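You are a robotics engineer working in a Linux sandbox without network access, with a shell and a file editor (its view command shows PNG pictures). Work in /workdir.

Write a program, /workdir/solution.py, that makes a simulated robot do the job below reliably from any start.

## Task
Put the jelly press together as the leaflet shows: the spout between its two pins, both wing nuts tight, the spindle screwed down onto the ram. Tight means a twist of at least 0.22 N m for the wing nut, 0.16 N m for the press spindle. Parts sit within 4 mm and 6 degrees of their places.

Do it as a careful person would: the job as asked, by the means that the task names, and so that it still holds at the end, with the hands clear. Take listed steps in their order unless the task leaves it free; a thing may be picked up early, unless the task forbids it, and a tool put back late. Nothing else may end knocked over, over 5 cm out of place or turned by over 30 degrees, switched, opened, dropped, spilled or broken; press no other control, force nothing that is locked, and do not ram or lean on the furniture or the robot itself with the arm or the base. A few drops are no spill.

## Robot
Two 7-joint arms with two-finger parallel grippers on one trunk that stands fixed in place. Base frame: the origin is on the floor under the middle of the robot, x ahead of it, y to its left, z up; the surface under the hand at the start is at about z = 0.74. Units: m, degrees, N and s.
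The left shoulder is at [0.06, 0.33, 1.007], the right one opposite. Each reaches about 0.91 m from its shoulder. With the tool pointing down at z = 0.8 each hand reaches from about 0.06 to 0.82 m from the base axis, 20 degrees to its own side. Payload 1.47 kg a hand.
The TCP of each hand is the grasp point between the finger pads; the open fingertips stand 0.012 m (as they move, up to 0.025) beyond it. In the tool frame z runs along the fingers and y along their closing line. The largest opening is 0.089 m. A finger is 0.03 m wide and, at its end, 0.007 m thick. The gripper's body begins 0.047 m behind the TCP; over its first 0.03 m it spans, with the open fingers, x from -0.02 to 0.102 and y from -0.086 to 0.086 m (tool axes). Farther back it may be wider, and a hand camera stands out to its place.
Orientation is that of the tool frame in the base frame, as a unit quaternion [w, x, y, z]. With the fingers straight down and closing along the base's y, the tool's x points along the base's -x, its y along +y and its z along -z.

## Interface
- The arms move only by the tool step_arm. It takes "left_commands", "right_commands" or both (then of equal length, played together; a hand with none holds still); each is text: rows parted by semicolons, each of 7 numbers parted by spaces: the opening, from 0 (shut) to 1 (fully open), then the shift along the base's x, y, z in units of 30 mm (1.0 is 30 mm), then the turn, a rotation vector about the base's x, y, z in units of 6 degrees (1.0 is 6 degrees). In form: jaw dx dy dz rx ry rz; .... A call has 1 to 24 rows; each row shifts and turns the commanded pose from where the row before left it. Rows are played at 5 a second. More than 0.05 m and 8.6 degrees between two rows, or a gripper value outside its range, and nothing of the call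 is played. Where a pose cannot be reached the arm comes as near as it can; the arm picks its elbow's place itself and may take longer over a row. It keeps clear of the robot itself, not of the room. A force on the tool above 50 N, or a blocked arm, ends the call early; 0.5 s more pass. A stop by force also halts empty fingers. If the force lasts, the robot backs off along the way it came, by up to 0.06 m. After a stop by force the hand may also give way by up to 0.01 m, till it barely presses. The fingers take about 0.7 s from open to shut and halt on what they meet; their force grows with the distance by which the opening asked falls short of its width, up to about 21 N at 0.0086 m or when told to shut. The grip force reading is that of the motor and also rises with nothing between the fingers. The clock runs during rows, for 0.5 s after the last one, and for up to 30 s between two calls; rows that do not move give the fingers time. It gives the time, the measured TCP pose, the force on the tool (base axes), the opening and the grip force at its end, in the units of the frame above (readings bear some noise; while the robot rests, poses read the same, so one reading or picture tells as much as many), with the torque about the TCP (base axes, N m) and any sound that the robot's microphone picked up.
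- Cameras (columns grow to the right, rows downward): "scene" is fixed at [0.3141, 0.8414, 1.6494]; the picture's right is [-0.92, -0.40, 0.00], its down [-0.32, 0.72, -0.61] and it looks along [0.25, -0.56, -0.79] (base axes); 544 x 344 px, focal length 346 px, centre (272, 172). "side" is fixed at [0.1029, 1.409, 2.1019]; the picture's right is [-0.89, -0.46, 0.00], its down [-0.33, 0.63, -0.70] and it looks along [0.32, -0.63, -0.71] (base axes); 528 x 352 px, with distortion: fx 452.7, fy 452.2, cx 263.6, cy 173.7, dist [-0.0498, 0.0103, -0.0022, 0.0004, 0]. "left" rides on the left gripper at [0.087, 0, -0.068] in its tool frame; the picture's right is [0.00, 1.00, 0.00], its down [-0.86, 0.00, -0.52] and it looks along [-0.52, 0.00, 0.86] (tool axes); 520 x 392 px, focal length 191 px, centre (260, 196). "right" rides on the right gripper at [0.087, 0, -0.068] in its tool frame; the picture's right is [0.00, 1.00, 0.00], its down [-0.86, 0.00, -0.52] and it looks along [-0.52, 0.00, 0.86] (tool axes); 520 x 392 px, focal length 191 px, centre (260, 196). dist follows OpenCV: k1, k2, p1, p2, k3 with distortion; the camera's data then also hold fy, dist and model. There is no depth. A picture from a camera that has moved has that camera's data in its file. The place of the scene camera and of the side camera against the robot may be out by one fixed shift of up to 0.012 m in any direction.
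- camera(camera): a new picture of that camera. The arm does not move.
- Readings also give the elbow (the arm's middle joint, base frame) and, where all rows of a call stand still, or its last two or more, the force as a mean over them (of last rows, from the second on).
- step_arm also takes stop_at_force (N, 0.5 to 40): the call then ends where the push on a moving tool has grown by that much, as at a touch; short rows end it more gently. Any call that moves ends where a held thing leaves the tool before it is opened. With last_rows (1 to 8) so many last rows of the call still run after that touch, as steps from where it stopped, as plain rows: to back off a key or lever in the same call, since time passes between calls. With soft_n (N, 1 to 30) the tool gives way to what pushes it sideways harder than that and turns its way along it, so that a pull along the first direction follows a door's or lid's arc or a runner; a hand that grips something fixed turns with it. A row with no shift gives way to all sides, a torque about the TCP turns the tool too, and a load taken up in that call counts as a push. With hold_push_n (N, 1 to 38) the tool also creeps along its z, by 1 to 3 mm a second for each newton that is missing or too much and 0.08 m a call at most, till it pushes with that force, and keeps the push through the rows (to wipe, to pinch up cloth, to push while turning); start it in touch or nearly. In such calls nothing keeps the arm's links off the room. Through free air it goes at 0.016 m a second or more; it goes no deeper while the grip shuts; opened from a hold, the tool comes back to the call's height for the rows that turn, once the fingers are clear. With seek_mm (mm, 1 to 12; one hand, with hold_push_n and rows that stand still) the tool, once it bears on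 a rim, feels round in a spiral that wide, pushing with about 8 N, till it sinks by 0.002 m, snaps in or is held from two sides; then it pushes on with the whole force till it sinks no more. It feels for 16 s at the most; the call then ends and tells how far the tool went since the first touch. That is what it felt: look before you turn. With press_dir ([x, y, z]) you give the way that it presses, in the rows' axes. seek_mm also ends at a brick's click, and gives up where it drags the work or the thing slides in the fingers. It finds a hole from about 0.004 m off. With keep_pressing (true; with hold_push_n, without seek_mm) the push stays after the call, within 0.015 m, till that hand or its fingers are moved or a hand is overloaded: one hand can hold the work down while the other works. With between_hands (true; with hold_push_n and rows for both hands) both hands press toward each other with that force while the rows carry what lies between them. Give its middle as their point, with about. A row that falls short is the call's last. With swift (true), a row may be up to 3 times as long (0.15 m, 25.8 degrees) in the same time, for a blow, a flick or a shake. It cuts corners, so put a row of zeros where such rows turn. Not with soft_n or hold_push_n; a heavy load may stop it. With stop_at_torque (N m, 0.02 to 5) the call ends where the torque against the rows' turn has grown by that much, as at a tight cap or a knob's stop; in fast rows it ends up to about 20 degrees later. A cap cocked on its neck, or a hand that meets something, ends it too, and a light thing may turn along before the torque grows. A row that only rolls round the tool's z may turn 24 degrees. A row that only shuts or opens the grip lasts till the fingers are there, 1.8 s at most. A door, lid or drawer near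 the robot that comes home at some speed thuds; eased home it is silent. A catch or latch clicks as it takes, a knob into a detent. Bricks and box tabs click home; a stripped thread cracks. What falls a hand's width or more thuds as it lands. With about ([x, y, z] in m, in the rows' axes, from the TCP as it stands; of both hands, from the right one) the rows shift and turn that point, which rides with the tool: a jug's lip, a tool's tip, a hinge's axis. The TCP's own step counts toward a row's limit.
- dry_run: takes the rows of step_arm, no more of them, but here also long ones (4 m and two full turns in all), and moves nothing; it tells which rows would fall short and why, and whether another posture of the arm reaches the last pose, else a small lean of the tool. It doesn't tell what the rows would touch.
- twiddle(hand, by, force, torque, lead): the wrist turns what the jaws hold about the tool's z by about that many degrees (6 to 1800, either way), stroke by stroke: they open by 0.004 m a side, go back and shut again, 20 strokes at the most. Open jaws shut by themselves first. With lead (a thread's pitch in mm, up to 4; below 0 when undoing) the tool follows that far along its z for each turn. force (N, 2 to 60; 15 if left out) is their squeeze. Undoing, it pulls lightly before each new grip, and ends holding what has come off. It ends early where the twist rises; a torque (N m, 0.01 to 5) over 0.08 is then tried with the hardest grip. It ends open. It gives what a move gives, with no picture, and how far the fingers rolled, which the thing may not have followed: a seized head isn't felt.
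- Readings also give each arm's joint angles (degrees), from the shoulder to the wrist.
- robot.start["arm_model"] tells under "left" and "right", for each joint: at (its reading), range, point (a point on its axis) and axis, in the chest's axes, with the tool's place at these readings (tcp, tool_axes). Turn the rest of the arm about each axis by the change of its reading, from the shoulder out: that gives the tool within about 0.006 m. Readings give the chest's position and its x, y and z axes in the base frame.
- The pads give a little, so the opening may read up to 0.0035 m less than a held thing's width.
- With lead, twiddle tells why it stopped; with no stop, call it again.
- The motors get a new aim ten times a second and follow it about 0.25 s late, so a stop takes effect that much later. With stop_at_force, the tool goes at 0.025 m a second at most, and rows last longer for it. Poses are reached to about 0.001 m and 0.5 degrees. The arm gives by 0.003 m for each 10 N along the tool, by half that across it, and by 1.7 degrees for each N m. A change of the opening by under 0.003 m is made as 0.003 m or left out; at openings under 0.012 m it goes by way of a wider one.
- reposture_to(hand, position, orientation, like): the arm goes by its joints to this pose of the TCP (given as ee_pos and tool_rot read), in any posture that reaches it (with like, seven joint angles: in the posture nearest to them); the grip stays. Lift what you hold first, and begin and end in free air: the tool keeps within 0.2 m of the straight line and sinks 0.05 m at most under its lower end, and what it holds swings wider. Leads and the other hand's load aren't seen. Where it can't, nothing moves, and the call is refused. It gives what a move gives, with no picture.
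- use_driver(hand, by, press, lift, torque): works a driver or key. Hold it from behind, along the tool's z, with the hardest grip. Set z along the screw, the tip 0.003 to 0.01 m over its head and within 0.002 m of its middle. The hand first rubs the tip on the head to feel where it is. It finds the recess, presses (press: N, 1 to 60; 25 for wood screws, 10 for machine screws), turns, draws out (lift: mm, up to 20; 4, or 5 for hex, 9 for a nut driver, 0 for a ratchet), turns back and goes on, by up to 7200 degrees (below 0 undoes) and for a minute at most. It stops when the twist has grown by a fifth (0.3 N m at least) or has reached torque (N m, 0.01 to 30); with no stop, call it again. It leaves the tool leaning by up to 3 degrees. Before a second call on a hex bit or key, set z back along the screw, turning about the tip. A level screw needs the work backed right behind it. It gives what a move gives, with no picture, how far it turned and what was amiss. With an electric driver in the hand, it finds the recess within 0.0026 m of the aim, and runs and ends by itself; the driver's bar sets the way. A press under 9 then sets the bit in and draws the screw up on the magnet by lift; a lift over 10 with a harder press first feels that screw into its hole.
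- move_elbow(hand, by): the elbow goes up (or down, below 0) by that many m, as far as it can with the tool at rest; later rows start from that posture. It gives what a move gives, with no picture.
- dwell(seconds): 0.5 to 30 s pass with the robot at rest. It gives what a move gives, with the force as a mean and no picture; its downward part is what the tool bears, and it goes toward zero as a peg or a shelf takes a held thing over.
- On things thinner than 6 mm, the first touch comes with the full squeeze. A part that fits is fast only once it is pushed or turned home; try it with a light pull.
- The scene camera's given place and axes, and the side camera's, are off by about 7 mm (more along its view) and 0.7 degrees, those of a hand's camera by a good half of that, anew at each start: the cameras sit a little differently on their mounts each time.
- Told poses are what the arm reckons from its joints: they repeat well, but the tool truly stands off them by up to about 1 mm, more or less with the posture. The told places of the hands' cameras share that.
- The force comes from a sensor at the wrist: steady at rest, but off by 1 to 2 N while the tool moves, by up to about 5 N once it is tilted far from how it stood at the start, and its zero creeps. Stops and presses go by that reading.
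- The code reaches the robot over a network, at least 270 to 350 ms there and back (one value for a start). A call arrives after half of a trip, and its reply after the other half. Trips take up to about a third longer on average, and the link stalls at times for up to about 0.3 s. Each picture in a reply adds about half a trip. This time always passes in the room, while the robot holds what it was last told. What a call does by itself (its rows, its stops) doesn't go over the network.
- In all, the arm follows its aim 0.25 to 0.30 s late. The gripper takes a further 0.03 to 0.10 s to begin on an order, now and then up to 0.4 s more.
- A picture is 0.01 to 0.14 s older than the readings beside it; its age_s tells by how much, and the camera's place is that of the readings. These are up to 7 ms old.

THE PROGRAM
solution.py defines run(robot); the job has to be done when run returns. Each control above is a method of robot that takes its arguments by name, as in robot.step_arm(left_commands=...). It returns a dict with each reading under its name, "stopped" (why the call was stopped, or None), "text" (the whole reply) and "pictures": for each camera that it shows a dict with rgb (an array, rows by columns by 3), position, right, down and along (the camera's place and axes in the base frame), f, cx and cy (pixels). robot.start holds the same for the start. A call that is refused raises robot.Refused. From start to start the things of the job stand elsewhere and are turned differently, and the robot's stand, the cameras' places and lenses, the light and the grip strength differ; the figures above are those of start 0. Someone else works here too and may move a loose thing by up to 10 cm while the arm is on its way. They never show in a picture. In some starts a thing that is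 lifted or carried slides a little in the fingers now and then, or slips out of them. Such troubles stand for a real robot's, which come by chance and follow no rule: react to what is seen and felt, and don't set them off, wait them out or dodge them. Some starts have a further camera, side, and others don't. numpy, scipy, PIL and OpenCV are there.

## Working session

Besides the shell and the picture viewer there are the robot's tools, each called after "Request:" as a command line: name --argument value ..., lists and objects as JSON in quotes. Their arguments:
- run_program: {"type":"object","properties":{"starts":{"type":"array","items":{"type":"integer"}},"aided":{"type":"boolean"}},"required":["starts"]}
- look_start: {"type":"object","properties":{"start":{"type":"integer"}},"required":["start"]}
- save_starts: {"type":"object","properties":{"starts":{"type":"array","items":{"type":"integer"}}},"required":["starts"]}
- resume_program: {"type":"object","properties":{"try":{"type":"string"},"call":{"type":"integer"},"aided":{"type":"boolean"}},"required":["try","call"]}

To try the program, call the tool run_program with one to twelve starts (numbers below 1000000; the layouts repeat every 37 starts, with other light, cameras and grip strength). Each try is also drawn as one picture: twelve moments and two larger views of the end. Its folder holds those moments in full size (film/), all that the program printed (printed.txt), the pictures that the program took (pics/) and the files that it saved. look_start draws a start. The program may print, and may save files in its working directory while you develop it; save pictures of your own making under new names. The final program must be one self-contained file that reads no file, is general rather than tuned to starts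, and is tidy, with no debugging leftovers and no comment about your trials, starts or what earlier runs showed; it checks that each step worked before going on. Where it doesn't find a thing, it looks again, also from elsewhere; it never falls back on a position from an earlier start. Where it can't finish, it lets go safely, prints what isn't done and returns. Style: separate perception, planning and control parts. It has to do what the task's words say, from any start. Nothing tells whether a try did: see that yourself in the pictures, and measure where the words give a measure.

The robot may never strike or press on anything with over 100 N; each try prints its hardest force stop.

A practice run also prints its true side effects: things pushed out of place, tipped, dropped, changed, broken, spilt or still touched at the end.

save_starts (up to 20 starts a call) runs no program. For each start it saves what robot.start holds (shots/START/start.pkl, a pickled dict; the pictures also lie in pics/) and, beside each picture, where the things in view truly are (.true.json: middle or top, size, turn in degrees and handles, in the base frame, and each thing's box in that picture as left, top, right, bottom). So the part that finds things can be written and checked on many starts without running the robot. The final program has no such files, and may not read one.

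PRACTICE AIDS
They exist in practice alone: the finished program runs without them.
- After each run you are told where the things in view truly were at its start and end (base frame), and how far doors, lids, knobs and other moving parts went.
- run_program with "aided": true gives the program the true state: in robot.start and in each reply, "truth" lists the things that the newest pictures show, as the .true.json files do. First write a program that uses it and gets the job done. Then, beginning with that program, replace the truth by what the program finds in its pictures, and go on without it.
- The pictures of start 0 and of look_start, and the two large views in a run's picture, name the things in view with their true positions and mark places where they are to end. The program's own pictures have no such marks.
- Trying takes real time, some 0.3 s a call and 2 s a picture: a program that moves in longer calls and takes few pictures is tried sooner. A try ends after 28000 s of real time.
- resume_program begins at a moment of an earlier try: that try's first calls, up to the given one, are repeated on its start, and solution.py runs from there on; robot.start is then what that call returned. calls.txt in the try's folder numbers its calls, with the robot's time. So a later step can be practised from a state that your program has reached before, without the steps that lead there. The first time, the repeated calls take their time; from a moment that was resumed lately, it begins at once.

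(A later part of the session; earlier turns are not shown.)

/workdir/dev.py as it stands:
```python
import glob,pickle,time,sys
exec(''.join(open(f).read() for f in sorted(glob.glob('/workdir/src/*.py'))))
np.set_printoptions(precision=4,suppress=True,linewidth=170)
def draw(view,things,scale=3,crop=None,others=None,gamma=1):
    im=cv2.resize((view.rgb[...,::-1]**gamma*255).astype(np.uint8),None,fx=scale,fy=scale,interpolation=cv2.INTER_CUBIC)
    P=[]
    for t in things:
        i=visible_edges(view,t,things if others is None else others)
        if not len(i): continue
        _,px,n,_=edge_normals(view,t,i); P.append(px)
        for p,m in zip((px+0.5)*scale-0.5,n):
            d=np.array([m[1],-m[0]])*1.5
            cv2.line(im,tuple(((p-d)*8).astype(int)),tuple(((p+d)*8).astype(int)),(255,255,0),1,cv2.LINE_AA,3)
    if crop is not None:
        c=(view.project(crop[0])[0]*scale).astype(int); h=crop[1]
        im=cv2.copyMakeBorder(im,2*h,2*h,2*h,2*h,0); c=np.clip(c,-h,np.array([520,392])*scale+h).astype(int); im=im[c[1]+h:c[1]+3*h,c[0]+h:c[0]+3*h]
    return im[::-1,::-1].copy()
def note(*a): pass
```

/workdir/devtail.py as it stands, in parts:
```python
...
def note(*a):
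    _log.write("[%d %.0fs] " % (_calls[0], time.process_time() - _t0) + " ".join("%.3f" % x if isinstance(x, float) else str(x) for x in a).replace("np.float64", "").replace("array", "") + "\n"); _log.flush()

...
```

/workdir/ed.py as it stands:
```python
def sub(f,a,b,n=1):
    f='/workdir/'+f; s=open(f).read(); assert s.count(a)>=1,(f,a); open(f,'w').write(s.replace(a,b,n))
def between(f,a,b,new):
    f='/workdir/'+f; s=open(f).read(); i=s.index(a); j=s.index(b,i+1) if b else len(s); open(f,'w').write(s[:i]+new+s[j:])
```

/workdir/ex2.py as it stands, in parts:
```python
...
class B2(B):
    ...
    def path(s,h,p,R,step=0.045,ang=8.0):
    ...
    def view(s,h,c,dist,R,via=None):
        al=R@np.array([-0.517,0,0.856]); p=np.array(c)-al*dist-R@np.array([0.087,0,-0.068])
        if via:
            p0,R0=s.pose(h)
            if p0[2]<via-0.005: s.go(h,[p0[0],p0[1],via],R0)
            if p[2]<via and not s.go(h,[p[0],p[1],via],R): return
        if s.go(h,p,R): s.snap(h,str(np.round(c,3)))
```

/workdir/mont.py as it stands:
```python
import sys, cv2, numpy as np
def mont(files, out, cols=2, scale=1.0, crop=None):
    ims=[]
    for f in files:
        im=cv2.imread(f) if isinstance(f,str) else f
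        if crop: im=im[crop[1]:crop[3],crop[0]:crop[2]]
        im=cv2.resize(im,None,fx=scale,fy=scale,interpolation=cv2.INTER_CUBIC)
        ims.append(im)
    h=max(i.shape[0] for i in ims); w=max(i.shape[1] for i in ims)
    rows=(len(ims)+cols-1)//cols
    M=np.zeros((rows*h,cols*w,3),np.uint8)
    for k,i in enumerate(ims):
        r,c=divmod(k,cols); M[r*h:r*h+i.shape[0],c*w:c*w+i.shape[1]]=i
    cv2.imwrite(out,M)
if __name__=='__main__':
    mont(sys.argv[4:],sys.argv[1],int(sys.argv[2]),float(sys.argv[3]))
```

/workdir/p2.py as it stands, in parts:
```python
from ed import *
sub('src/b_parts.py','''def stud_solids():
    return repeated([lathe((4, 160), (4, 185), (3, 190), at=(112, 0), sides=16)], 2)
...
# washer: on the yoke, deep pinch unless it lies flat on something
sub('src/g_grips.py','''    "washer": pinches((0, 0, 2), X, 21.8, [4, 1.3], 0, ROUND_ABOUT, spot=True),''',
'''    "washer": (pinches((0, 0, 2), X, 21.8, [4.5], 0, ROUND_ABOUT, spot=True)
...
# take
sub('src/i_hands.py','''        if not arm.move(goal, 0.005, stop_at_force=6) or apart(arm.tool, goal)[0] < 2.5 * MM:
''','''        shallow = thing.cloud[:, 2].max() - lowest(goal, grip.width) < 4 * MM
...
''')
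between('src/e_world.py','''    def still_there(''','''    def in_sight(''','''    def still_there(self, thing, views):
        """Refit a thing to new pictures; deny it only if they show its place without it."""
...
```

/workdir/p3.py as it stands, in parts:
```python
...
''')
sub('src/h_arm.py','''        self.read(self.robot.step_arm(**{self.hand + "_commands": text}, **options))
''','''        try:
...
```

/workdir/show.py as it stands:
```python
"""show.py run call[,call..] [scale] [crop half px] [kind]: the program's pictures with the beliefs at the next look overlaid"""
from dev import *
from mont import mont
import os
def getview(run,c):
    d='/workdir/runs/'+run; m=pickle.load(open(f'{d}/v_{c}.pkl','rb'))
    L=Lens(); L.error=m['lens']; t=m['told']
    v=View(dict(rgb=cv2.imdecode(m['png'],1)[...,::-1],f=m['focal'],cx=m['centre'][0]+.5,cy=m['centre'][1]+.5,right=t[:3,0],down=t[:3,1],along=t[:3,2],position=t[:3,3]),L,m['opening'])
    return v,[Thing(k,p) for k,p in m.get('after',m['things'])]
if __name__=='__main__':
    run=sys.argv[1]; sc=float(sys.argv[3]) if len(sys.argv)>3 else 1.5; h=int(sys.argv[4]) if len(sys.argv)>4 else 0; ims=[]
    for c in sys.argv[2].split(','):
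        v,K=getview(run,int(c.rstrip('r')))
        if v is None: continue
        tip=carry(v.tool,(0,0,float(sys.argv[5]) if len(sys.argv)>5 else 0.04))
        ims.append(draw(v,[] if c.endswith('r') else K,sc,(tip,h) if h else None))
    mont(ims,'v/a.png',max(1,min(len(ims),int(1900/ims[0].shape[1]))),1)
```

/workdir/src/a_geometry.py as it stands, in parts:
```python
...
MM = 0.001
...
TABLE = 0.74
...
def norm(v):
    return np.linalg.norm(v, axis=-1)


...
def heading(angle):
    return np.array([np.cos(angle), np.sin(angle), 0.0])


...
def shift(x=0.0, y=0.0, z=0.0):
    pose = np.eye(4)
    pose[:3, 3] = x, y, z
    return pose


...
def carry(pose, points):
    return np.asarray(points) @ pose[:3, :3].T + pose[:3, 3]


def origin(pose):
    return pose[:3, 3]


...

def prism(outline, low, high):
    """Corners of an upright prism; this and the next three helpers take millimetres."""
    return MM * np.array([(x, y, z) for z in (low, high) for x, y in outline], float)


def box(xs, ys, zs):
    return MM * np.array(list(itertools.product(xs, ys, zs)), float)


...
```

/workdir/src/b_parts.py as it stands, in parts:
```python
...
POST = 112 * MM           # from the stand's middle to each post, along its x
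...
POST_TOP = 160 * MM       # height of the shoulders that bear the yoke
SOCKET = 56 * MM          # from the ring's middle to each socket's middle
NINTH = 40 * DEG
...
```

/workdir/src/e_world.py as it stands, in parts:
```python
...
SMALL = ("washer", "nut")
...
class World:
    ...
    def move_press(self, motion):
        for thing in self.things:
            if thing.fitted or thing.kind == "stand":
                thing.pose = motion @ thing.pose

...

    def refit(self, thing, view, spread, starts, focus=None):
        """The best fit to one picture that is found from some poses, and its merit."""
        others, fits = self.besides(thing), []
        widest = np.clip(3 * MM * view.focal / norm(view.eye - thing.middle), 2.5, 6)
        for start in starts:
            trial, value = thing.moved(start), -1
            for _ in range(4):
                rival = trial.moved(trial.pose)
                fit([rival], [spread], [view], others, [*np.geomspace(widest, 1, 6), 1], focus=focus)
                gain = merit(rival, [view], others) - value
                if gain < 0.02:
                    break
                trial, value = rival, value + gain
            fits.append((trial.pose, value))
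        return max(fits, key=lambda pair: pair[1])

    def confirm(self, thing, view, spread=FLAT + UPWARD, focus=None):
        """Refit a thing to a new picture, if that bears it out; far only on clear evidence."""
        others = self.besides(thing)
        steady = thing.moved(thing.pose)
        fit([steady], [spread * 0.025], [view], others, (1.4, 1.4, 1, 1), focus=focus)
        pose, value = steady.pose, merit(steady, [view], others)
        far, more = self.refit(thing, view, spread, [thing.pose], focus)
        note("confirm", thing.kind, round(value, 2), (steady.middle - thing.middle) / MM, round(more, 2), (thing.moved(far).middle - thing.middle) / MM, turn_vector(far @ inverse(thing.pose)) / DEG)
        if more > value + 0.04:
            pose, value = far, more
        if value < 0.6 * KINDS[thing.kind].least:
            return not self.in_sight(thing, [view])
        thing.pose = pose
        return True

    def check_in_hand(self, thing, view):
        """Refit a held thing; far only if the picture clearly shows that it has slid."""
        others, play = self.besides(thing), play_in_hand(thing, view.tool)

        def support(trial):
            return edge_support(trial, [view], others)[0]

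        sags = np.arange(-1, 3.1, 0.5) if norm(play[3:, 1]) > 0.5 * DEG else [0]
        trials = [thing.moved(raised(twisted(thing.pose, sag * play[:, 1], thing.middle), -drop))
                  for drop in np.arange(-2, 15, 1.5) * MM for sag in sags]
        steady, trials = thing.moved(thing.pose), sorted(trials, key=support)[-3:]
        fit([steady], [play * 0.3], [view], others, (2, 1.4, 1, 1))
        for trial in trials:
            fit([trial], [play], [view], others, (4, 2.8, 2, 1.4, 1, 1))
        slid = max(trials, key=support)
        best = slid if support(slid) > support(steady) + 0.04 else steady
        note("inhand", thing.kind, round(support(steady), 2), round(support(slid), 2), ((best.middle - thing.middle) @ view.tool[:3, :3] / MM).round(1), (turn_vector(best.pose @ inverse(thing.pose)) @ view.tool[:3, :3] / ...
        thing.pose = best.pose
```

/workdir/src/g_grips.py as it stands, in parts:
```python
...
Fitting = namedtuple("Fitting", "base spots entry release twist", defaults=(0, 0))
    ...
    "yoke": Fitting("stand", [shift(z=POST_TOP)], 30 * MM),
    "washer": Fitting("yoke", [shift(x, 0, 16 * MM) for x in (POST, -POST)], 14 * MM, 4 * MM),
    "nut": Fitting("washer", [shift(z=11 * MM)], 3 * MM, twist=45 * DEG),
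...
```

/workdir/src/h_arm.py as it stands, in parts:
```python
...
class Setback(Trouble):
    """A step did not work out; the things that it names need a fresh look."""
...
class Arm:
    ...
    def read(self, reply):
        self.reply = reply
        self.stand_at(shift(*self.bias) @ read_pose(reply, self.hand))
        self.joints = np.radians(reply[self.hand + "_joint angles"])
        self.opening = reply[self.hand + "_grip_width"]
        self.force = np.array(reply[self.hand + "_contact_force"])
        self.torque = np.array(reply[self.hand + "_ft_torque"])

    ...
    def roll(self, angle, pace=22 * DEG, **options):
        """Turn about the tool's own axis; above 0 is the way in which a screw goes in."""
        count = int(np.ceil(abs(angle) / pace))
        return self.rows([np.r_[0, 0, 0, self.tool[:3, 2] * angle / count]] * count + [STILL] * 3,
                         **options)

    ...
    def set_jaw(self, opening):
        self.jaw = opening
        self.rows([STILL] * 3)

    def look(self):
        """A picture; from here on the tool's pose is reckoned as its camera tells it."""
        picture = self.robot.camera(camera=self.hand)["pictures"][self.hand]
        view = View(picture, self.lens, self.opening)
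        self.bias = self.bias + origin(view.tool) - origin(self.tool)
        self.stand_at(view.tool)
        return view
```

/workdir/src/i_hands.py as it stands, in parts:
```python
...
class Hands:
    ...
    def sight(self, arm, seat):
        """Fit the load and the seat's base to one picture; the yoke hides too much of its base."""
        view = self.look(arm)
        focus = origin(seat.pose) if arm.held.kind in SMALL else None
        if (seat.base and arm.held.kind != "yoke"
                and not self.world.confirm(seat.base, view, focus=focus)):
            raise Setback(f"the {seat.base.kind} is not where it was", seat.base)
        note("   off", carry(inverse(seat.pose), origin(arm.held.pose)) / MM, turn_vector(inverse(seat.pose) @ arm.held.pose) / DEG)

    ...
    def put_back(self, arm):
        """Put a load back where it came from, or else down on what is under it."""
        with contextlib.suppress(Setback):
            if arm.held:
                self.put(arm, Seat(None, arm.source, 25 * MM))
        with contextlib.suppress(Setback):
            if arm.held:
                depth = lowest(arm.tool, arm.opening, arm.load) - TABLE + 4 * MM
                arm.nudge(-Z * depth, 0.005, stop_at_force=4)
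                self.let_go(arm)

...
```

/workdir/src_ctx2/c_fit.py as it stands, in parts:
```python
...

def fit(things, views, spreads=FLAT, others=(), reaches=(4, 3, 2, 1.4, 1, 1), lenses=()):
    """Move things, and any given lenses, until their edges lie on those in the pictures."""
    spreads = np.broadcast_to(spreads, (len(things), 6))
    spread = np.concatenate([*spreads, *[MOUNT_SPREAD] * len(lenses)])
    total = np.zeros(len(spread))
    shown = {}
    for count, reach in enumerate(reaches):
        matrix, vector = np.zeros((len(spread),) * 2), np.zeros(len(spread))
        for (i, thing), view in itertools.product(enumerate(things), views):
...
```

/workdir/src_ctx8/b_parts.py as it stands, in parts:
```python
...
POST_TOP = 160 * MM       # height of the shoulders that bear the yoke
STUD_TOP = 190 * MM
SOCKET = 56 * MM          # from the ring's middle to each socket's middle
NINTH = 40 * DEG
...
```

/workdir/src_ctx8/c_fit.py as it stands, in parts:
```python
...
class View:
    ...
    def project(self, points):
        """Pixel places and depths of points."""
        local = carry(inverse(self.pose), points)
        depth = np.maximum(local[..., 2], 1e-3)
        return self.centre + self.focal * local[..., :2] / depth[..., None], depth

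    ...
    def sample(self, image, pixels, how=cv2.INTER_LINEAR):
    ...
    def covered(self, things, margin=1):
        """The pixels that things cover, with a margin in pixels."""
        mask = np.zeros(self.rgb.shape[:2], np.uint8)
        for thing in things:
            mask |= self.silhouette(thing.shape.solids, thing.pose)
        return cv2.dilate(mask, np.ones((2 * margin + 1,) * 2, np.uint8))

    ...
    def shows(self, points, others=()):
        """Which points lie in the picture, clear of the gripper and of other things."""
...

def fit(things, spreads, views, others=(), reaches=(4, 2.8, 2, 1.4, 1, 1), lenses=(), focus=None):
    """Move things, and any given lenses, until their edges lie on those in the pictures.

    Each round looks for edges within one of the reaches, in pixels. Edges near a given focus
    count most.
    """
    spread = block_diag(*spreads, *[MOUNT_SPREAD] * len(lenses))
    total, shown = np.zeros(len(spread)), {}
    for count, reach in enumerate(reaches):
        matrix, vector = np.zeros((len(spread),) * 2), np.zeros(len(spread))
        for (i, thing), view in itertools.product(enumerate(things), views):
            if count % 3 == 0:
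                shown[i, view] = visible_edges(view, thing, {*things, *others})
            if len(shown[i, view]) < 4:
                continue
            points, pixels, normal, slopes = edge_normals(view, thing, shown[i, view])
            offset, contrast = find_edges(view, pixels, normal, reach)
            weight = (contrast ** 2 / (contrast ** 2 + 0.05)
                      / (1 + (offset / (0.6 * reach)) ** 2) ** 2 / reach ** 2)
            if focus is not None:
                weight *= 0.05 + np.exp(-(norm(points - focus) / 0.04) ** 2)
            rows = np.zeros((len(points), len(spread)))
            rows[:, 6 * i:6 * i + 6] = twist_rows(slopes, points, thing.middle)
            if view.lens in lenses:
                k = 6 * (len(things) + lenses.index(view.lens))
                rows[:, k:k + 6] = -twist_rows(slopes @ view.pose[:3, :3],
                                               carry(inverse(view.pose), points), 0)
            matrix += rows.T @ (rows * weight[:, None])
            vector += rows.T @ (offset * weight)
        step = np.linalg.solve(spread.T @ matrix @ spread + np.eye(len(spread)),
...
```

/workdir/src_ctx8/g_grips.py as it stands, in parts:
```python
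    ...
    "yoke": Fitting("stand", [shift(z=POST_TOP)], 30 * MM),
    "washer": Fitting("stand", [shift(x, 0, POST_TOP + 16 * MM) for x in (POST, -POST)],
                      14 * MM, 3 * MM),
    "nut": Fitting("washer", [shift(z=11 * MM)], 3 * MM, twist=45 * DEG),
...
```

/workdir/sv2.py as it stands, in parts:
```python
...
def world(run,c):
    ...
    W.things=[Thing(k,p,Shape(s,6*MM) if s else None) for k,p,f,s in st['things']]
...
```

View /workdir/v/a.png

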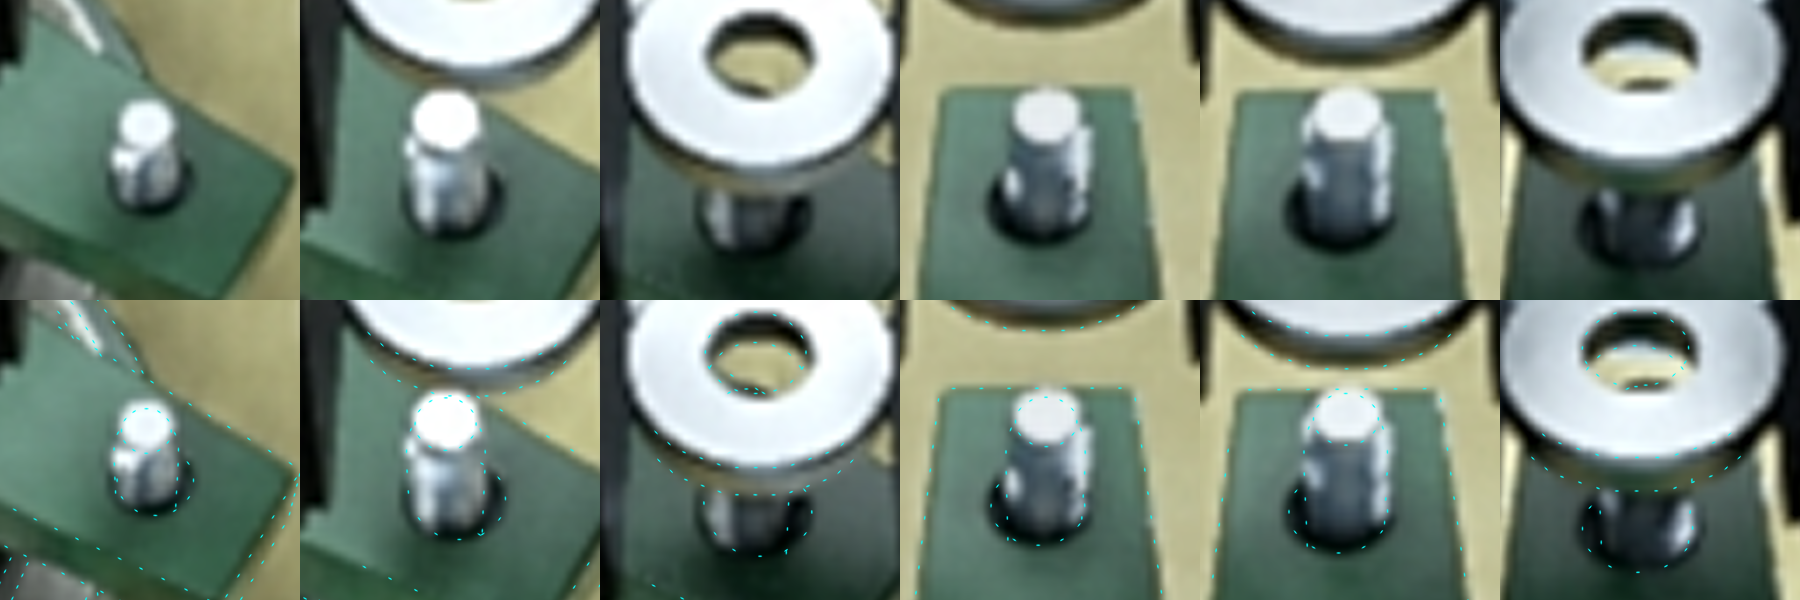

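```bash
cd /workdir; cat > q5.py <<'E'
import sys,re
from show import *
def stud_top(view, guess, reach=3*MM):
    spots=guess+box(*[np.arange(-reach,reach+1e-9,0.15*MM)/MM]*2,(0,))
    spots=spots[norm(spots-guess)<reach]
    circle=np.array([heading(a) for a in np.arange(16)*np.pi/8])
    inner,outer=(view.sample(view.rgb,view.project(spots[:,None]+r*MM*circle)[0],cv2.INTER_CUBIC) for r in (R1,R2))
    middle=view.sample(view.rgb,view.project(spots)[0])
    face=(inner.mean(1)+middle)/2
    light=0.15+face.mean(-1,keepdims=True)
    rim=norm(outer-inner)/light; even=norm(inner-face[:,None])/light
    score=np.mean(rim/(rim+0.25),1)-np.mean(even/(even+0.25),1)-0.05*(norm(spots-guess)/reach)**2
    i=score.argmax(); far=norm(spots-spots[i])>1.3*MM
    return spots[i],score[i],score[far].max()
R1,R2=2.2,4.0
ims=[]
for run in sys.argv[1:]:
    run=os.path.basename(glob.glob('/workdir/runs/'+run+'*')[0]); log=open(f'runs/{run}/log.txt').read()
    for c in map(int,re.findall(r'\[(\d+) \d+s\] inhand (?:washer|nut)',log)):
        if not os.path.exists(f'runs/{run}/v_{c}.pkl'): continue
        v,K=getview(run,c); y=[t for t in K if t.kind=='yoke'][0]
        p=min((carry(y.pose,(x,0,0.030)) for x in (POST,-POST)),key=lambda p:norm(p-origin(v.tool)))
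        if norm((p-origin(v.tool))[:2])>0.04: continue
        ring=p+3.5*MM*np.array([heading(a) for a in np.arange(8)*np.pi/4])
        if not v.shows(ring,[t for t in K if t.kind in SMALL]).all(): continue
        q,s,s2=stud_top(v,p); print(run,c,'%.2f %.2f'%(s,s2),((q-p)/MM).round(1)[:2],(q/MM).round(1)[:2])
        im=draw(v,[],7); px=(v.project(q+3*MM*np.array([heading(a) for a in np.arange(16)*np.pi/8]))[0]+.5)*7-.5
        im=im[::-1,::-1].copy()
        for a in px: cv2.circle(im,tuple(a.round().astype(int)),1,(0,0,255),-1)
        m=px.mean(0).astype(int); ims.append(im[m[1]-70:m[1]+70,m[0]-70:m[0]+70][::-1,::-1].copy())
mont(ims,'v/a.png',12,1)
E
python q5.py 021_start42 022_start42 036_start223 036_start229 037
```

```text
021_start42 417 0.59 0.50 [ 0.3 -0.2] [570.  139.2]
021_start42 420 0.53 0.38 [ 0.6 -0.6] [570.3 138.8]
022_start42 445 0.53 0.40 [-1.2 -1.2] [558.1 362. ]
022_start42 448 0.58 0.35 [-1. -1.] [558.3 362.1]
036_start223 540 0.50 0.35 [ 0.1 -0.6] [666.6 412.1]
036_start223 543 0.46 0.34 [-0.4 -0.6] [666.  412.1]
036_start223 592 0.48 0.34 [-0.6 -0.3] [666.1 188.4]
036_start223 595 0.45 0.37 [-0.1 -0.9] [666.6 187.8]
036_start229 517 0.57 0.35 [0.1 1. ] [605.5 209.6]
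036_start229 520 0.52 0.39 [0.3 0.2] [605.6 208.7]
036_start229 561 0.56 0.40 [-0.4  0.6] [611.4 433. ]
036_start229 564 0.53 0.35 [-1.   0.1] [610.8 432.6]
036_start229 601 0.47 0.31 [-0.4  1.3] [604.9 209.9]
036_start229 711 0.48 0.35 [-1.2  1. ] [610.6 433.5]
037_start241 395 0.65 0.25 [-1.3  0. ] [738.9 219. ]
037_start241 398 0.69 0.43 [-1.  0.] [739.5 219. ]
037_start241 435 0.65 0.26 [-1.2  0.6] [515.3 201.7]
037_start241 438 0.60 0.20 [-1.2  0.6] [515.6 201.7]
037_start241 641 0.43 0.26 [-1.   0.6] [515.7 201.7]
```

View /workdir/v/a.png

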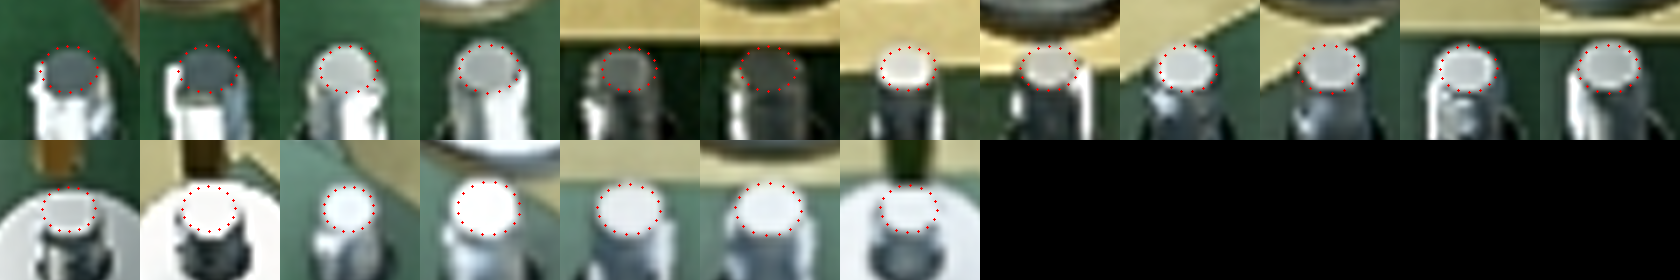

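```bash
cd /workdir; cat > p4.py <<'E'
from ed import *
sub('src/g_grips.py','''    "washer": Fitting("yoke", [shift(x, 0, 16 * MM) for x in (POST, -POST)], 14 * MM, 4 * MM),''',
'''    "washer": Fitting("stand", [shift(x, 0, POST_TOP + 16 * MM) for x in (POST, -POST)],
                      14 * MM, 4 * MM),''')
sub('src/b_parts.py','''SOCKET = ''','''STUD_TOP = 190 * MM
SOCKET = ''')
sub('src/a_geometry.py','''def prism(''','''def circle(radius, count=16):
    return radius * np.array([heading(2 * np.pi * k / count) for k in range(count)])


def prism(''')
open('src/c_fit.py','a').write('''

def find_disc(view, guess, radius, reach):
    """The middle of the plainest and clearest level disc within some reach of a guess."""
    offsets = reach / 20 * box(range(-20, 21), range(-20, 21), (0,)) / MM
    spots = guess + offsets[norm(offsets) < reach]
    middle, inner, outer = (
        view.sample(view.rgb, view.project(spots[:, None] + circle(share * radius))[0],
                    cv2.INTER_CUBIC) for share in (0, 0.73, 1.33))
    face = (middle + inner).mean(1, keepdims=True) / 2
    rim, blots = (norm(inner - other) / (0.15 + face.mean(-1)) for other in (outer, face))
    scores = np.mean(rim / (rim + 0.25) - blots / (blots + 0.25), 1)
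    return spots[np.argmax(scores - 0.07 * (norm(spots - guess) / reach) ** 2)]
''')
sub('src/e_world.py','''    def check_in_hand(''','''    def sight_stud(self, foot, view):
        """Refit the press by the top of one stud, if a picture shows it."""
        top = foot * (1, 1, 0) + (TABLE + STUD_TOP) * Z
        if view.shows(top + circle(3.5 * MM), self.things).all():
            note("stud", (find_disc(view, top, 3 * MM, 3.5 * MM) - top) / MM)
            self.move_press(shift(*find_disc(view, top, 3 * MM, 3.5 * MM) - top))

    def check_in_hand(''')
between('src/i_hands.py','''        view = self.look(arm)
        focus =''','''        note("   off"''','''        view, kind = self.look(arm), arm.held.kind
        if seat.base and kind == "washer":
            self.world.sight_stud(origin(seat.pose), view)
        elif seat.base and kind != "yoke" and not self.world.confirm(seat.base, view):
            raise Setback(f"the {seat.base.kind} is not where it was", seat.base)
''')
# no more focus
s=open('src/e_world.py').read().replace(', focus=None','').replace(', focus=focus','').replace('[thing.pose], focus)','[thing.pose])'); open('src/e_world.py','w').write(s)
sub('src/c_fit.py',', lenses=(), focus=None):',', lenses=()):')
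sub('src/c_fit.py',''' in pixels. Edges near a given focus
    count most.
''',''' in pixels.
''')
sub('src/c_fit.py','''            if focus is not None:
                weight *= 0.05 + np.exp(-(norm(points - focus) / 0.04) ** 2)
''','')
sub('src/h_arm.py','''        count = int(np.ceil(abs(angle) / pace))
''','''        count = int(np.clip(np.ceil(abs(angle) / pace), 1, 21))
''')
sub('src/i_hands.py','''        """Put a load back where it came from, or else down on what is under it."""
''','''        """Put a load back where it came from, or else down on what is under it."""
        if not arm.held and arm.jaw < arm.opening - 3 * MM:
            arm.set_jaw(arm.opening + 9 * MM)
''')
E
python p4.py; grep -n focus src/*; ./build.sh; ./sm.sh 037 "TIGHT|twist" 60 | head -40 | tr '\n' ' '
```

```text
== 037_start241 805 1788.5 s step_arm [613] twist 0.00 22.80 -10.23 [614] twist 0.11 24.00 -13.97 [615] twist 0.16 24.40 -17.83 [616] twist -0.01 22.80 -22.34 [617] twist -0.01 22.30 -26.30 [618] twist 0.03 23.20 -30.18 [619] twist 0.13 24.00 -34.36 [620] twist 0.57 24.40 -37.45 [622] twist 0.63 24.40 -41.50 [624] twist 0.55 24.80 -45.09 [629] TIGHT nut True -0.16 [719] twist 0.00 24.00 -21.64 [720] twist 0.00 23.20 -25.66 [721] twist 0.06 24.00 -29.69 [722] twist 0.00 23.20 -33.84 [723] twist 0.01 22.80 -37.79 [724] twist 0.00 24.40 -41.69 [725] twist 0.00 24.40 -45.80 [726] twist 0.61 25.20 -48.88 [731] TIGHT nut True -0.14 
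```

Request:
run_program --starts '[259,261,265,270,276,282,291,295]'

```text
start 259: the program ran to its end; ended at 2315 s after 963 calls; force stops 0; side effects: none; picture: runs/038_start259/film.png
truly, at the start (base frame, m): jelly press stand middle [0.703, 0.205, 0.835], turned -10.0 degrees; juice pan middle [0.55, 0.505, 0.75], turned 171.0 degrees; socket ring middle [0.797, 0.439, 0.749], turned 174.0 degrees; oak stave middle [0.504, 0.053, 0.787], turned 27.0 degrees; oak stave middle [0.442, 0.063, 0.787], turned 38.0 degrees; oak stave middle [0.793, -0.153, 0.787], turned -117.0 degrees; oak stave middle [0.441, -0.061, 0.787], turned -76.0 degrees; oak stave middle [0.454, 0.175, 0.787], turned -98.0 degrees; oak stave middle [0.5, -0.167, 0.787], turned 179.0 degrees; oak stave middle [0.555, -0.16, 0.787], turned -168.0 degrees; oak stave middle [0.629, -0.044, 0.787], turned 80.0 degrees; oak stave middle [0.681, -0.136, 0.787], turned 104.0 degrees; basket hoop middle [0.741, -0.021, 0.748], turned -97.0 degrees; wooden ram middle [0.852, 0.636, 0.788], turned -161.0 degrees; press yoke middle [0.504, 0.225, 0.751], turned -94.0 degrees; thick washer middle [0.608, -0.244, 0.758], turned -80.0 degrees
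truly, at the end (base frame, m): jelly press stand middle [0.703, 0.205, 0.835], turned -10.0 degrees; juice pan middle [0.7, 0.19, 0.782], turned -10.0 degrees; socket ring middle [0.699, 0.204, 0.785], turned 110.0 degrees; oak stave middle [0.659, 0.241, 0.827], turned -130.0 degrees; oak stave middle [0.754, 0.224, 0.827], turned 110.0 degrees; oak stave middle [0.692, 0.259, 0.827], turned 10.0 degrees; oak stave middle [0.659, 0.169, 0.827], turned -50.0 degrees; oak stave middle [0.645, 0.205, 0.827], turned -90.0 degrees; oak stave middle [0.73, 0.156, 0.827], turned 30.0 degrees; oak stave middle [0.729, 0.253, 0.827], turned 150.0 degrees; oak stave middle [0.754, 0.185, 0.827], turned 70.0 degrees; oak stave middle [0.691, 0.15, 0.827], turned 169.0 degrees; basket hoop middle [0.703, 0.204, 0.865], turned -91.0 degrees; wooden ram middle [0.701, 0.204, 0.842], turned 139.0 degrees; press yoke middle [0.703, 0.205, 0.911], turned -10.0 degrees; thick washer middle [0.813, 0.185, 0.918], turned -59.0 degrees
Setback: the stave does not look seated
Setback: the washer was not gripped well
Setback: the nut was not gripped well
Setback: the nut was not gripped well
Setback: the nut was not gripped well
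Setback: the nut was not gripped well
Setback: the nut was not gripped well
Setback: the nut was not gripped well
Setback: the nut was not gripped well
Setback: the nut was not gripped well
Setback: the nut was not gripped well
Setback: the nut was not gripped well
Setback: the nut was not gripped well
Setback: the nut was not gripped well
Setback: the nut was not gripped well
Setback: the nut was not gripped well
Setback: the nut was not gripped well
Stopped: the next part can't be got into its place
Not done: nut, spindle

start 261: the program ran to its end; ended at 2320 s after 969 calls; force stops 0; side effects: none; picture: runs/038_start261/film.png
truly, at the start (base frame, m): jelly press stand middle [0.669, 0.264, 0.835], turned -92.0 degrees; juice pan middle [0.539, 0.624, 0.75], turned -143.0 degrees; socket ring middle [0.777, 0.495, 0.749], turned -90.0 degrees; oak stave middle [0.46, 0.355, 0.787], turned -95.0 degrees; oak stave middle [0.621, 0.086, 0.787], turned 21.0 degrees; oak stave middle [0.473, -0.241, 0.787], turned -82.0 degrees; oak stave middle [0.45, 0.213, 0.787], turned 71.0 degrees; oak stave middle [0.523, -0.269, 0.787], turned -177.0 degrees; oak stave middle [0.442, -0.053, 0.787], turned -62.0 degrees; oak stave middle [0.453, 0.108, 0.787], turned -151.0 degrees; oak stave middle [0.512, -0.221, 0.787], turned -108.0 degrees; oak stave middle [0.431, 0.013, 0.787], turned -10.0 degrees; basket hoop middle [0.753, -0.003, 0.748], turned -46.0 degrees; wooden ram middle [0.818, 0.688, 0.788], turned 144.0 degrees; press yoke middle [0.509, 0.234, 0.751], turned -89.0 degrees; thick washer middle [0.601, -0.15, 0.758], turned -90.0 degrees
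truly, at the end (base frame, m): jelly press stand middle [0.669, 0.264, 0.835], turned -92.0 degrees; juice pan middle [0.654, 0.264, 0.782], turned -91.0 degrees; socket ring middle [0.667, 0.264, 0.785], turned 69.0 degrees; oak stave middle [0.661, 0.319, 0.827], turned 8.0 degrees; oak stave middle [0.659, 0.209, 0.827], turned -11.0 degrees; oak stave middle [0.721, 0.243, 0.827], turned 69.0 degrees; oak stave middle [0.696, 0.214, 0.827], turned -151.0 degrees; oak stave middle [0.613, 0.265, 0.827], turned 89.0 degrees; oak stave middle [0.628, 0.301, 0.827], turned -132.0 degrees; oak stave middle [0.699, 0.311, 0.827], turned -32.0 degrees; oak stave middle [0.722, 0.281, 0.827], turned -72.0 degrees; oak stave middle [0.626, 0.229, 0.827], turned -51.0 degrees; basket hoop middle [0.668, 0.264, 0.865], turned 68.0 degrees; wooden ram middle [0.67, 0.263, 0.842], turned -38.0 degrees; press yoke middle [0.669, 0.263, 0.911], turned 88.0 degrees; thick washer middle [0.665, 0.153, 0.918], turned -89.0 degrees
Setback: the stave does not look seated
Setback: the spindle does not go in
Stopped: the stave is not to be found
Not done: stave, spindle

start 265: the program ran to its end; ended at 1142 s after 467 calls; force stops 0; side effects: none; picture: runs/038_start265/film.png
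truly, at the start (base frame, m): jelly press stand middle [0.615, 0.25, 0.835], turned -90.0 degrees; juice pan middle [0.46, 0.546, 0.75], turned -141.0 degrees; socket ring middle [0.713, 0.478, 0.749], turned -86.0 degrees; oak stave middle [0.604, -0.001, 0.787], turned -142.0 degrees; oak stave middle [0.38, -0.053, 0.787], turned 96.0 degrees; oak stave middle [0.756, 0.268, 0.787], turned 94.0 degrees; oak stave middle [0.581, 0.053, 0.787], turned 4.0 degrees; oak stave middle [0.444, -0.07, 0.787], turned -175.0 degrees; oak stave middle [0.474, 0.244, 0.787], turned 94.0 degrees; oak stave middle [0.382, 0.062, 0.755], turned 104.0 degrees; oak stave middle [0.575, -0.23, 0.787], turned 0.0 degrees; oak stave middle [0.526, -0.291, 0.787], turned 122.0 degrees; basket hoop middle [0.723, 0.006, 0.748], turned -20.0 degrees; wooden ram middle [0.682, 0.696, 0.788], turned 57.0 degrees; press yoke middle [0.423, 0.247, 0.751], turned -93.0 degrees; thick washer middle [0.551, -0.14, 0.758], turned -90.0 degrees
truly, at the end (base frame, m): jelly press stand middle [0.615, 0.25, 0.835], turned -90.0 degrees; juice pan middle [0.602, 0.25, 0.782], turned -90.0 degrees; socket ring middle [0.617, 0.247, 0.785], turned -170.0 degrees; oak stave middle [0.646, 0.201, 0.827], turned -150.0 degrees; oak stave middle [0.38, -0.053, 0.787], turned 96.0 degrees; oak stave middle [0.575, 0.213, 0.827], turned 130.0 degrees; oak stave middle [0.607, 0.304, 0.827], turned -169.0 degrees; oak stave middle [0.645, 0.297, 0.827], turned 150.0 degrees; oak stave middle [0.608, 0.194, 0.827], turned -10.0 degrees; oak stave middle [0.669, 0.268, 0.827], turned 110.0 degrees; oak stave middle [0.574, 0.285, 0.827], turned -130.0 degrees; oak stave middle [0.67, 0.231, 0.827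], turned 70.0 degrees; basket hoop middle [0.723, 0.006, 0.748], turned -20.0 degrees; wooden ram middle [0.682, 0.696, 0.788], turned 57.0 degrees; press yoke middle [0.423, 0.247, 0.751], turned -93.0 degrees; thick washer middle [0.551, -0.14, 0.758], turned -90.0 degrees
Setback: something is in the way of the stave
Stopped: the stave is not to be found
Not done: stave, hoop, ram, yoke, washer, nut, spindle

start 270: the program ran to its end; ended at 2537 s after 1039 calls; force stops 0; side effects: none; picture: runs/038_start270/film.png
truly, at the start (base frame, m): jelly press stand middle [0.567, 0.291, 0.835], turned -173.0 degrees; juice pan middle [0.405, 0.687, 0.75], turned 166.0 degrees; socket ring middle [0.632, 0.523, 0.749], turned -108.0 degrees; oak stave middle [0.32, 0.138, 0.787], turned -145.0 degrees; oak stave middle [0.566, 0.14, 0.787], turned -178.0 degrees; oak stave middle [0.431, -0.262, 0.787], turned 110.0 degrees; oak stave middle [0.287, 0.38, 0.787], turned -34.0 degrees; oak stave middle [0.302, -0.017, 0.787], turned -66.0 degrees; oak stave middle [0.353, -0.194, 0.787], turned -128.0 degrees; oak stave middle [0.695, -0.048, 0.787], turned 18.0 degrees; oak stave middle [0.551, -0.195, 0.787], turned 37.0 degrees; oak stave middle [0.443, -0.205, 0.787], turned 108.0 degrees; basket hoop middle [0.544, 0.038, 0.748], turned 99.0 degrees; wooden ram middle [0.637, 0.773, 0.788], turned 119.0 degrees; press yoke middle [0.343, 0.301, 0.751], turned -93.0 degrees; thick washer middle [0.451, -0.1, 0.758], turned -90.0 degrees
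truly, at the end (base frame, m): jelly press stand middle [0.567, 0.291, 0.835], turned -173.0 degrees; juice pan middle [0.565, 0.305, 0.782], turned -174.0 degrees; socket ring middle [0.564, 0.29, 0.785], turned 107.0 degrees; oak stave middle [0.522, 0.257, 0.827], turned -53.0 degrees; oak stave middle [0.62, 0.307, 0.827], turned 106.0 degrees; oak stave middle [0.554, 0.236, 0.827], turned 166.0 degrees; oak stave middle [0.51, 0.294, 0.827], turned -93.0 degrees; oak stave middle [0.617, 0.268, 0.827], turned 67.0 degrees; oak stave middle [0.597, 0.337, 0.827], turned -33.0 degrees; oak stave middle [0.591, 0.241, 0.827], turned -153.0 degrees; oak stave middle [0.56, 0.346, 0.827], turned -173.0 degrees; oak stave middle [0.525, 0.329, 0.827], turned -133.0 degrees; basket hoop middle [0.564, 0.29, 0.865], turned 107.0 degrees; wooden ram middle [0.567, 0.289, 0.842], turned -22.0 degrees; press yoke middle [0.566, 0.291, 0.911], turned 6.0 degrees; thick washer middle [0.455, 0.278, 0.918], turned -171.0 degrees
Setback: the ring is not where it was
Setback: the stave slipped out of the fingers
Setback: the nut slipped out of the fingers
Setback: the nut slipped out of the fingers
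Setback: the nut slipped out of the fingers
The press is put together.

start 276: the program ran to its end; ended at 2265 s after 967 calls; force stops 0; side effects: none; picture: runs/038_start276/film.png
truly, at the start (base frame, m): jelly press stand middle [0.648, 0.144, 0.835], turned 179.0 degrees; juice pan middle [0.513, 0.425, 0.75], turned 157.0 degrees; socket ring middle [0.727, 0.345, 0.749], turned -90.0 degrees; oak stave middle [0.386, -0.049, 0.787], turned 94.0 degrees; oak stave middle [0.39, 0.124, 0.787], turned -104.0 degrees; oak stave middle [0.498, 0.002, 0.787], turned 171.0 degrees; oak stave middle [0.463, -0.375, 0.787], turned 161.0 degrees; oak stave middle [0.389, -0.367, 0.787], turned -4.0 degrees; oak stave middle [0.529, -0.397, 0.787], turned -102.0 degrees; oak stave middle [0.7, -0.373, 0.787], turned -140.0 degrees; oak stave middle [0.498, -0.157, 0.795], turned -91.0 degrees; oak stave middle [0.398, -0.239, 0.787], turned 95.0 degrees; basket hoop middle [0.678, -0.074, 0.748], turned -176.0 degrees; wooden ram middle [0.752, 0.511, 0.788], turned -163.0 degrees; press yoke middle [0.434, 0.112, 0.751], turned -90.0 degrees; thick washer middle [0.561, -0.274, 0.758], turned -84.0 degrees
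truly, at the end (base frame, m): jelly press stand middle [0.648, 0.144, 0.835], turned 179.0 degrees; juice pan middle [0.648, 0.159, 0.782], turned 179.0 degrees; socket ring middle [0.645, 0.142, 0.785], turned 139.0 degrees; oak stave middle [0.598, 0.117, 0.827], turned 119.0 degrees; oak stave middle [0.702, 0.152, 0.827], turned -81.0 degrees; oak stave middle [0.592, 0.155, 0.827], turned -102.0 degrees; oak stave middle [0.612, 0.187, 0.828], turned -141.0 degrees; oak stave middle [0.648, 0.199, 0.828], turned 179.0 degrees; oak stave middle [0.665, 0.091, 0.827], turned -161.0 degrees; oak stave middle [0.626, 0.092, 0.827], turned 159.0 degrees; oak stave middle [0.694, 0.114, 0.827], turned -121.0 degrees; oak stave middle [0.684, 0.185, 0.828], turned 139.0 degrees; basket hoop middle [0.649, 0.143, 0.865], turned -62.0 degrees; wooden ram middle [0.646, 0.144, 0.842], turned 176.0 degrees; press yoke middle [0.647, 0.144, 0.911], turned -1.0 degrees; wing nut middle [0.536, 0.146, 0.931], turned -51.0 degrees
Setback: the stave does not look seated
Setback: the spindle slipped out of the fingers
Stopped: the stave is not to be found
Not done: stave, spindle

start 282: the program ran to its end; ended at 2201 s after 953 calls; force stops 0; side effects: none; picture: runs/038_start282/film.png
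truly, at the start (base frame, m): jelly press stand middle [0.665, 0.1, 0.835], turned -90.0 degrees; juice pan middle [0.549, 0.366, 0.75], turned 91.0 degrees; socket ring middle [0.797, 0.365, 0.749], turned -89.0 degrees; oak stave middle [0.426, -0.235, 0.787], turned 129.0 degrees; oak stave middle [0.519, -0.053, 0.787], turned -178.0 degrees; oak stave middle [0.585, -0.104, 0.795], turned -90.0 degrees; oak stave middle [0.471, -0.055, 0.787], turned 176.0 degrees; oak stave middle [0.618, -0.247, 0.746], turned 87.0 degrees; oak stave middle [0.834, 0.064, 0.787], turned 126.0 degrees; oak stave middle [0.587, -0.414, 0.787], turned 178.0 degrees; oak stave middle [0.51, -0.409, 0.787], turned -6.0 degrees; oak stave middle [0.669, -0.383, 0.787], turned -142.0 degrees; basket hoop middle [0.75, -0.141, 0.748], turned -82.0 degrees; wooden ram middle [0.655, 0.572, 0.788], turned -11.0 degrees; press yoke middle [0.473, 0.118, 0.751], turned -79.0 degrees; thick washer middle [0.601, -0.3, 0.758], turned -90.0 degrees
truly, at the end (base frame, m): jelly press stand middle [0.665, 0.1, 0.835], turned -90.0 degrees; juice pan middle [0.651, 0.1, 0.782], turned -89.0 degrees; socket ring middle [0.668, 0.099, 0.785], turned -90.0 degrees; oak stave middle [0.655, 0.155, 0.827], turned -171.0 degrees; oak stave middle [0.694, 0.051, 0.827], turned -150.0 degrees; oak stave middle [0.656, 0.044, 0.827], turned 170.0 degrees; oak stave middle [0.693, 0.148, 0.827], turned 150.0 degrees; oak stave middle [0.61, 0.099, 0.827], turned -90.0 degrees; oak stave middle [0.622, 0.135, 0.827], turned 50.0 degrees; oak stave middle [0.718, 0.081, 0.827], turned -109.0 degrees; oak stave middle [0.718, 0.119, 0.827], turned -70.0 degrees; oak stave middle [0.623, 0.064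, 0.827], turned -49.0 degrees; basket hoop middle [0.666, 0.101, 0.865], turned -10.0 degrees; wooden ram middle [0.667, 0.099, 0.842], turned -140.0 degrees; press yoke middle [0.666, 0.1, 0.911], turned 90.0 degrees; thick washer middle [0.665, -0.012, 0.918], turned -153.0 degrees
Setback: the stave slipped out of the fingers
The press is put together.

start 291: the program ran to its end; ended at 2176 s after 871 calls; force stops 0; side effects: none; picture: runs/038_start291/film.png
truly, at the start (base frame, m): jelly press stand middle [0.648, 0.268, 0.835], turned -88.0 degrees; juice pan middle [0.525, 0.629, 0.75], turned -151.0 degrees; socket ring middle [0.804, 0.515, 0.749], turned -87.0 degrees; oak stave middle [0.502, 0.12, 0.787], turned -161.0 degrees; oak stave middle [0.446, -0.047, 0.787], turned -41.0 degrees; oak stave middle [0.684, 0.07, 0.787], turned 0.0 degrees; oak stave middle [0.615, -0.256, 0.787], turned -17.0 degrees; oak stave middle [0.648, -0.027, 0.787], turned -91.0 degrees; oak stave middle [0.608, -0.124, 0.76], turned 179.0 degrees; oak stave middle [0.443, 0.111, 0.787], turned -58.0 degrees; oak stave middle [0.426, 0.03, 0.787], turned -12.0 degrees; oak stave middle [0.431, -0.165, 0.787], turned -176.0 degrees; basket hoop middle [0.805, -0.002, 0.748], turned 177.0 degrees; wooden ram middle [0.814, 0.68, 0.788], turned -138.0 degrees; press yoke middle [0.465, 0.276, 0.751], turned -92.0 degrees; thick washer middle [0.643, -0.15, 0.758], turned -90.0 degrees
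truly, at the end (base frame, m): jelly press stand middle [0.648, 0.268, 0.835], turned -88.0 degrees; juice pan middle [0.634, 0.267, 0.782], turned -88.0 degrees; socket ring middle [0.647, 0.268, 0.785], turned 73.0 degrees; oak stave middle [0.637, 0.322, 0.828], turned 13.0 degrees; oak stave middle [0.608, 0.229, 0.827], turned -48.0 degrees; oak stave middle [0.643, 0.212, 0.827], turned 173.0 degrees; oak stave middle [0.594, 0.264, 0.827], turned 93.0 degrees; oak stave middle [0.701, 0.289, 0.827], turned 113.0 degrees; oak stave middle [0.703, 0.251, 0.827], turned 73.0 degrees; oak stave middle [0.676, 0.317, 0.827], turned -27.0 degrees; oak stave middle [0.68, 0.221, 0.827], turned 33.0 degrees; oak stave middle [0.605, 0.301, 0.827], turned 53.0 degrees; basket hoop middle [0.65, 0.269, 0.865], turned -7.0 degrees; wooden ram middle [0.651, 0.267, 0.842], turned 44.0 degrees; press yoke middle [0.648, 0.267, 0.911], turned 92.0 degrees; thick washer middle [0.599, -0.14, 0.759], turned -179.0 degrees
Setback: the yoke is not where it was
Setback: the washer was not gripped well
Stopped: the washer is not to be found
Not done: washer, nut, spindle

start 295: the program ran to its end; ended at 2300 s after 981 calls; force stops 0; side effects: none; picture: runs/038_start295/film.png
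truly, at the start (base frame, m): jelly press stand middle [0.598, 0.09, 0.835], turned -98.0 degrees; juice pan middle [0.53, 0.469, 0.75], turned -4.0 degrees; socket ring middle [0.726, 0.358, 0.749], turned -80.0 degrees; oak stave middle [0.395, -0.232, 0.787], turned 16.0 degrees; oak stave middle [0.605, -0.194, 0.746], turned 41.0 degrees; oak stave middle [0.397, -0.092, 0.787], turned 82.0 degrees; oak stave middle [0.607, -0.393, 0.787], turned -144.0 degrees; oak stave middle [0.761, -0.393, 0.787], turned 32.0 degrees; oak stave middle [0.418, -0.018, 0.787], turned 120.0 degrees; oak stave middle [0.462, -0.404, 0.787], turned -47.0 degrees; oak stave middle [0.39, -0.181, 0.787], turned 56.0 degrees; oak stave middle [0.535, -0.196, 0.795], turned -90.0 degrees; basket hoop middle [0.69, -0.157, 0.748], turned -90.0 degrees; wooden ram middle [0.777, 0.541, 0.788], turned 161.0 degrees; press yoke middle [0.439, 0.17, 0.751], turned -90.0 degrees; thick washer middle [0.551, -0.3, 0.758], turned -90.0 degrees
truly, at the end (base frame, m): jelly press stand middle [0.598, 0.09, 0.835], turned -98.0 degrees; juice pan middle [0.585, 0.092, 0.782], turned -98.0 degrees; socket ring middle [0.6, 0.088, 0.785], turned -178.0 degrees; oak stave middle [0.552, 0.06, 0.827], turned 123.0 degrees; oak stave middle [0.544, 0.098, 0.827], turned 82.0 degrees; oak stave middle [0.598, 0.146, 0.827], turned -177.0 degrees; oak stave middle [0.562, 0.132, 0.827], turned -138.0 degrees; oak stave middle [0.65, 0.064, 0.827], turned -118.0 degrees; oak stave middle [0.583, 0.037, 0.827], turned -17.0 degrees; oak stave middle [0.655, 0.101, 0.827], turned 102.0 degrees; oak stave middle [0.634, 0.134, 0.827], turned 142.0 degrees; oak stave middle [0.621, 0.038, 0.827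], turned 22.0 degrees; basket hoop middle [0.601, 0.092, 0.865], turned -18.0 degrees; wooden ram middle [0.6, 0.089, 0.842], turned 53.0 degrees; press yoke middle [0.599, 0.089, 0.911], turned 82.0 degrees; thick washer middle [0.584, -0.021, 0.918], turned -95.0 degrees
Setback: the pan is not where it was
Setback: the stave does not look seated
The press is put together.
```

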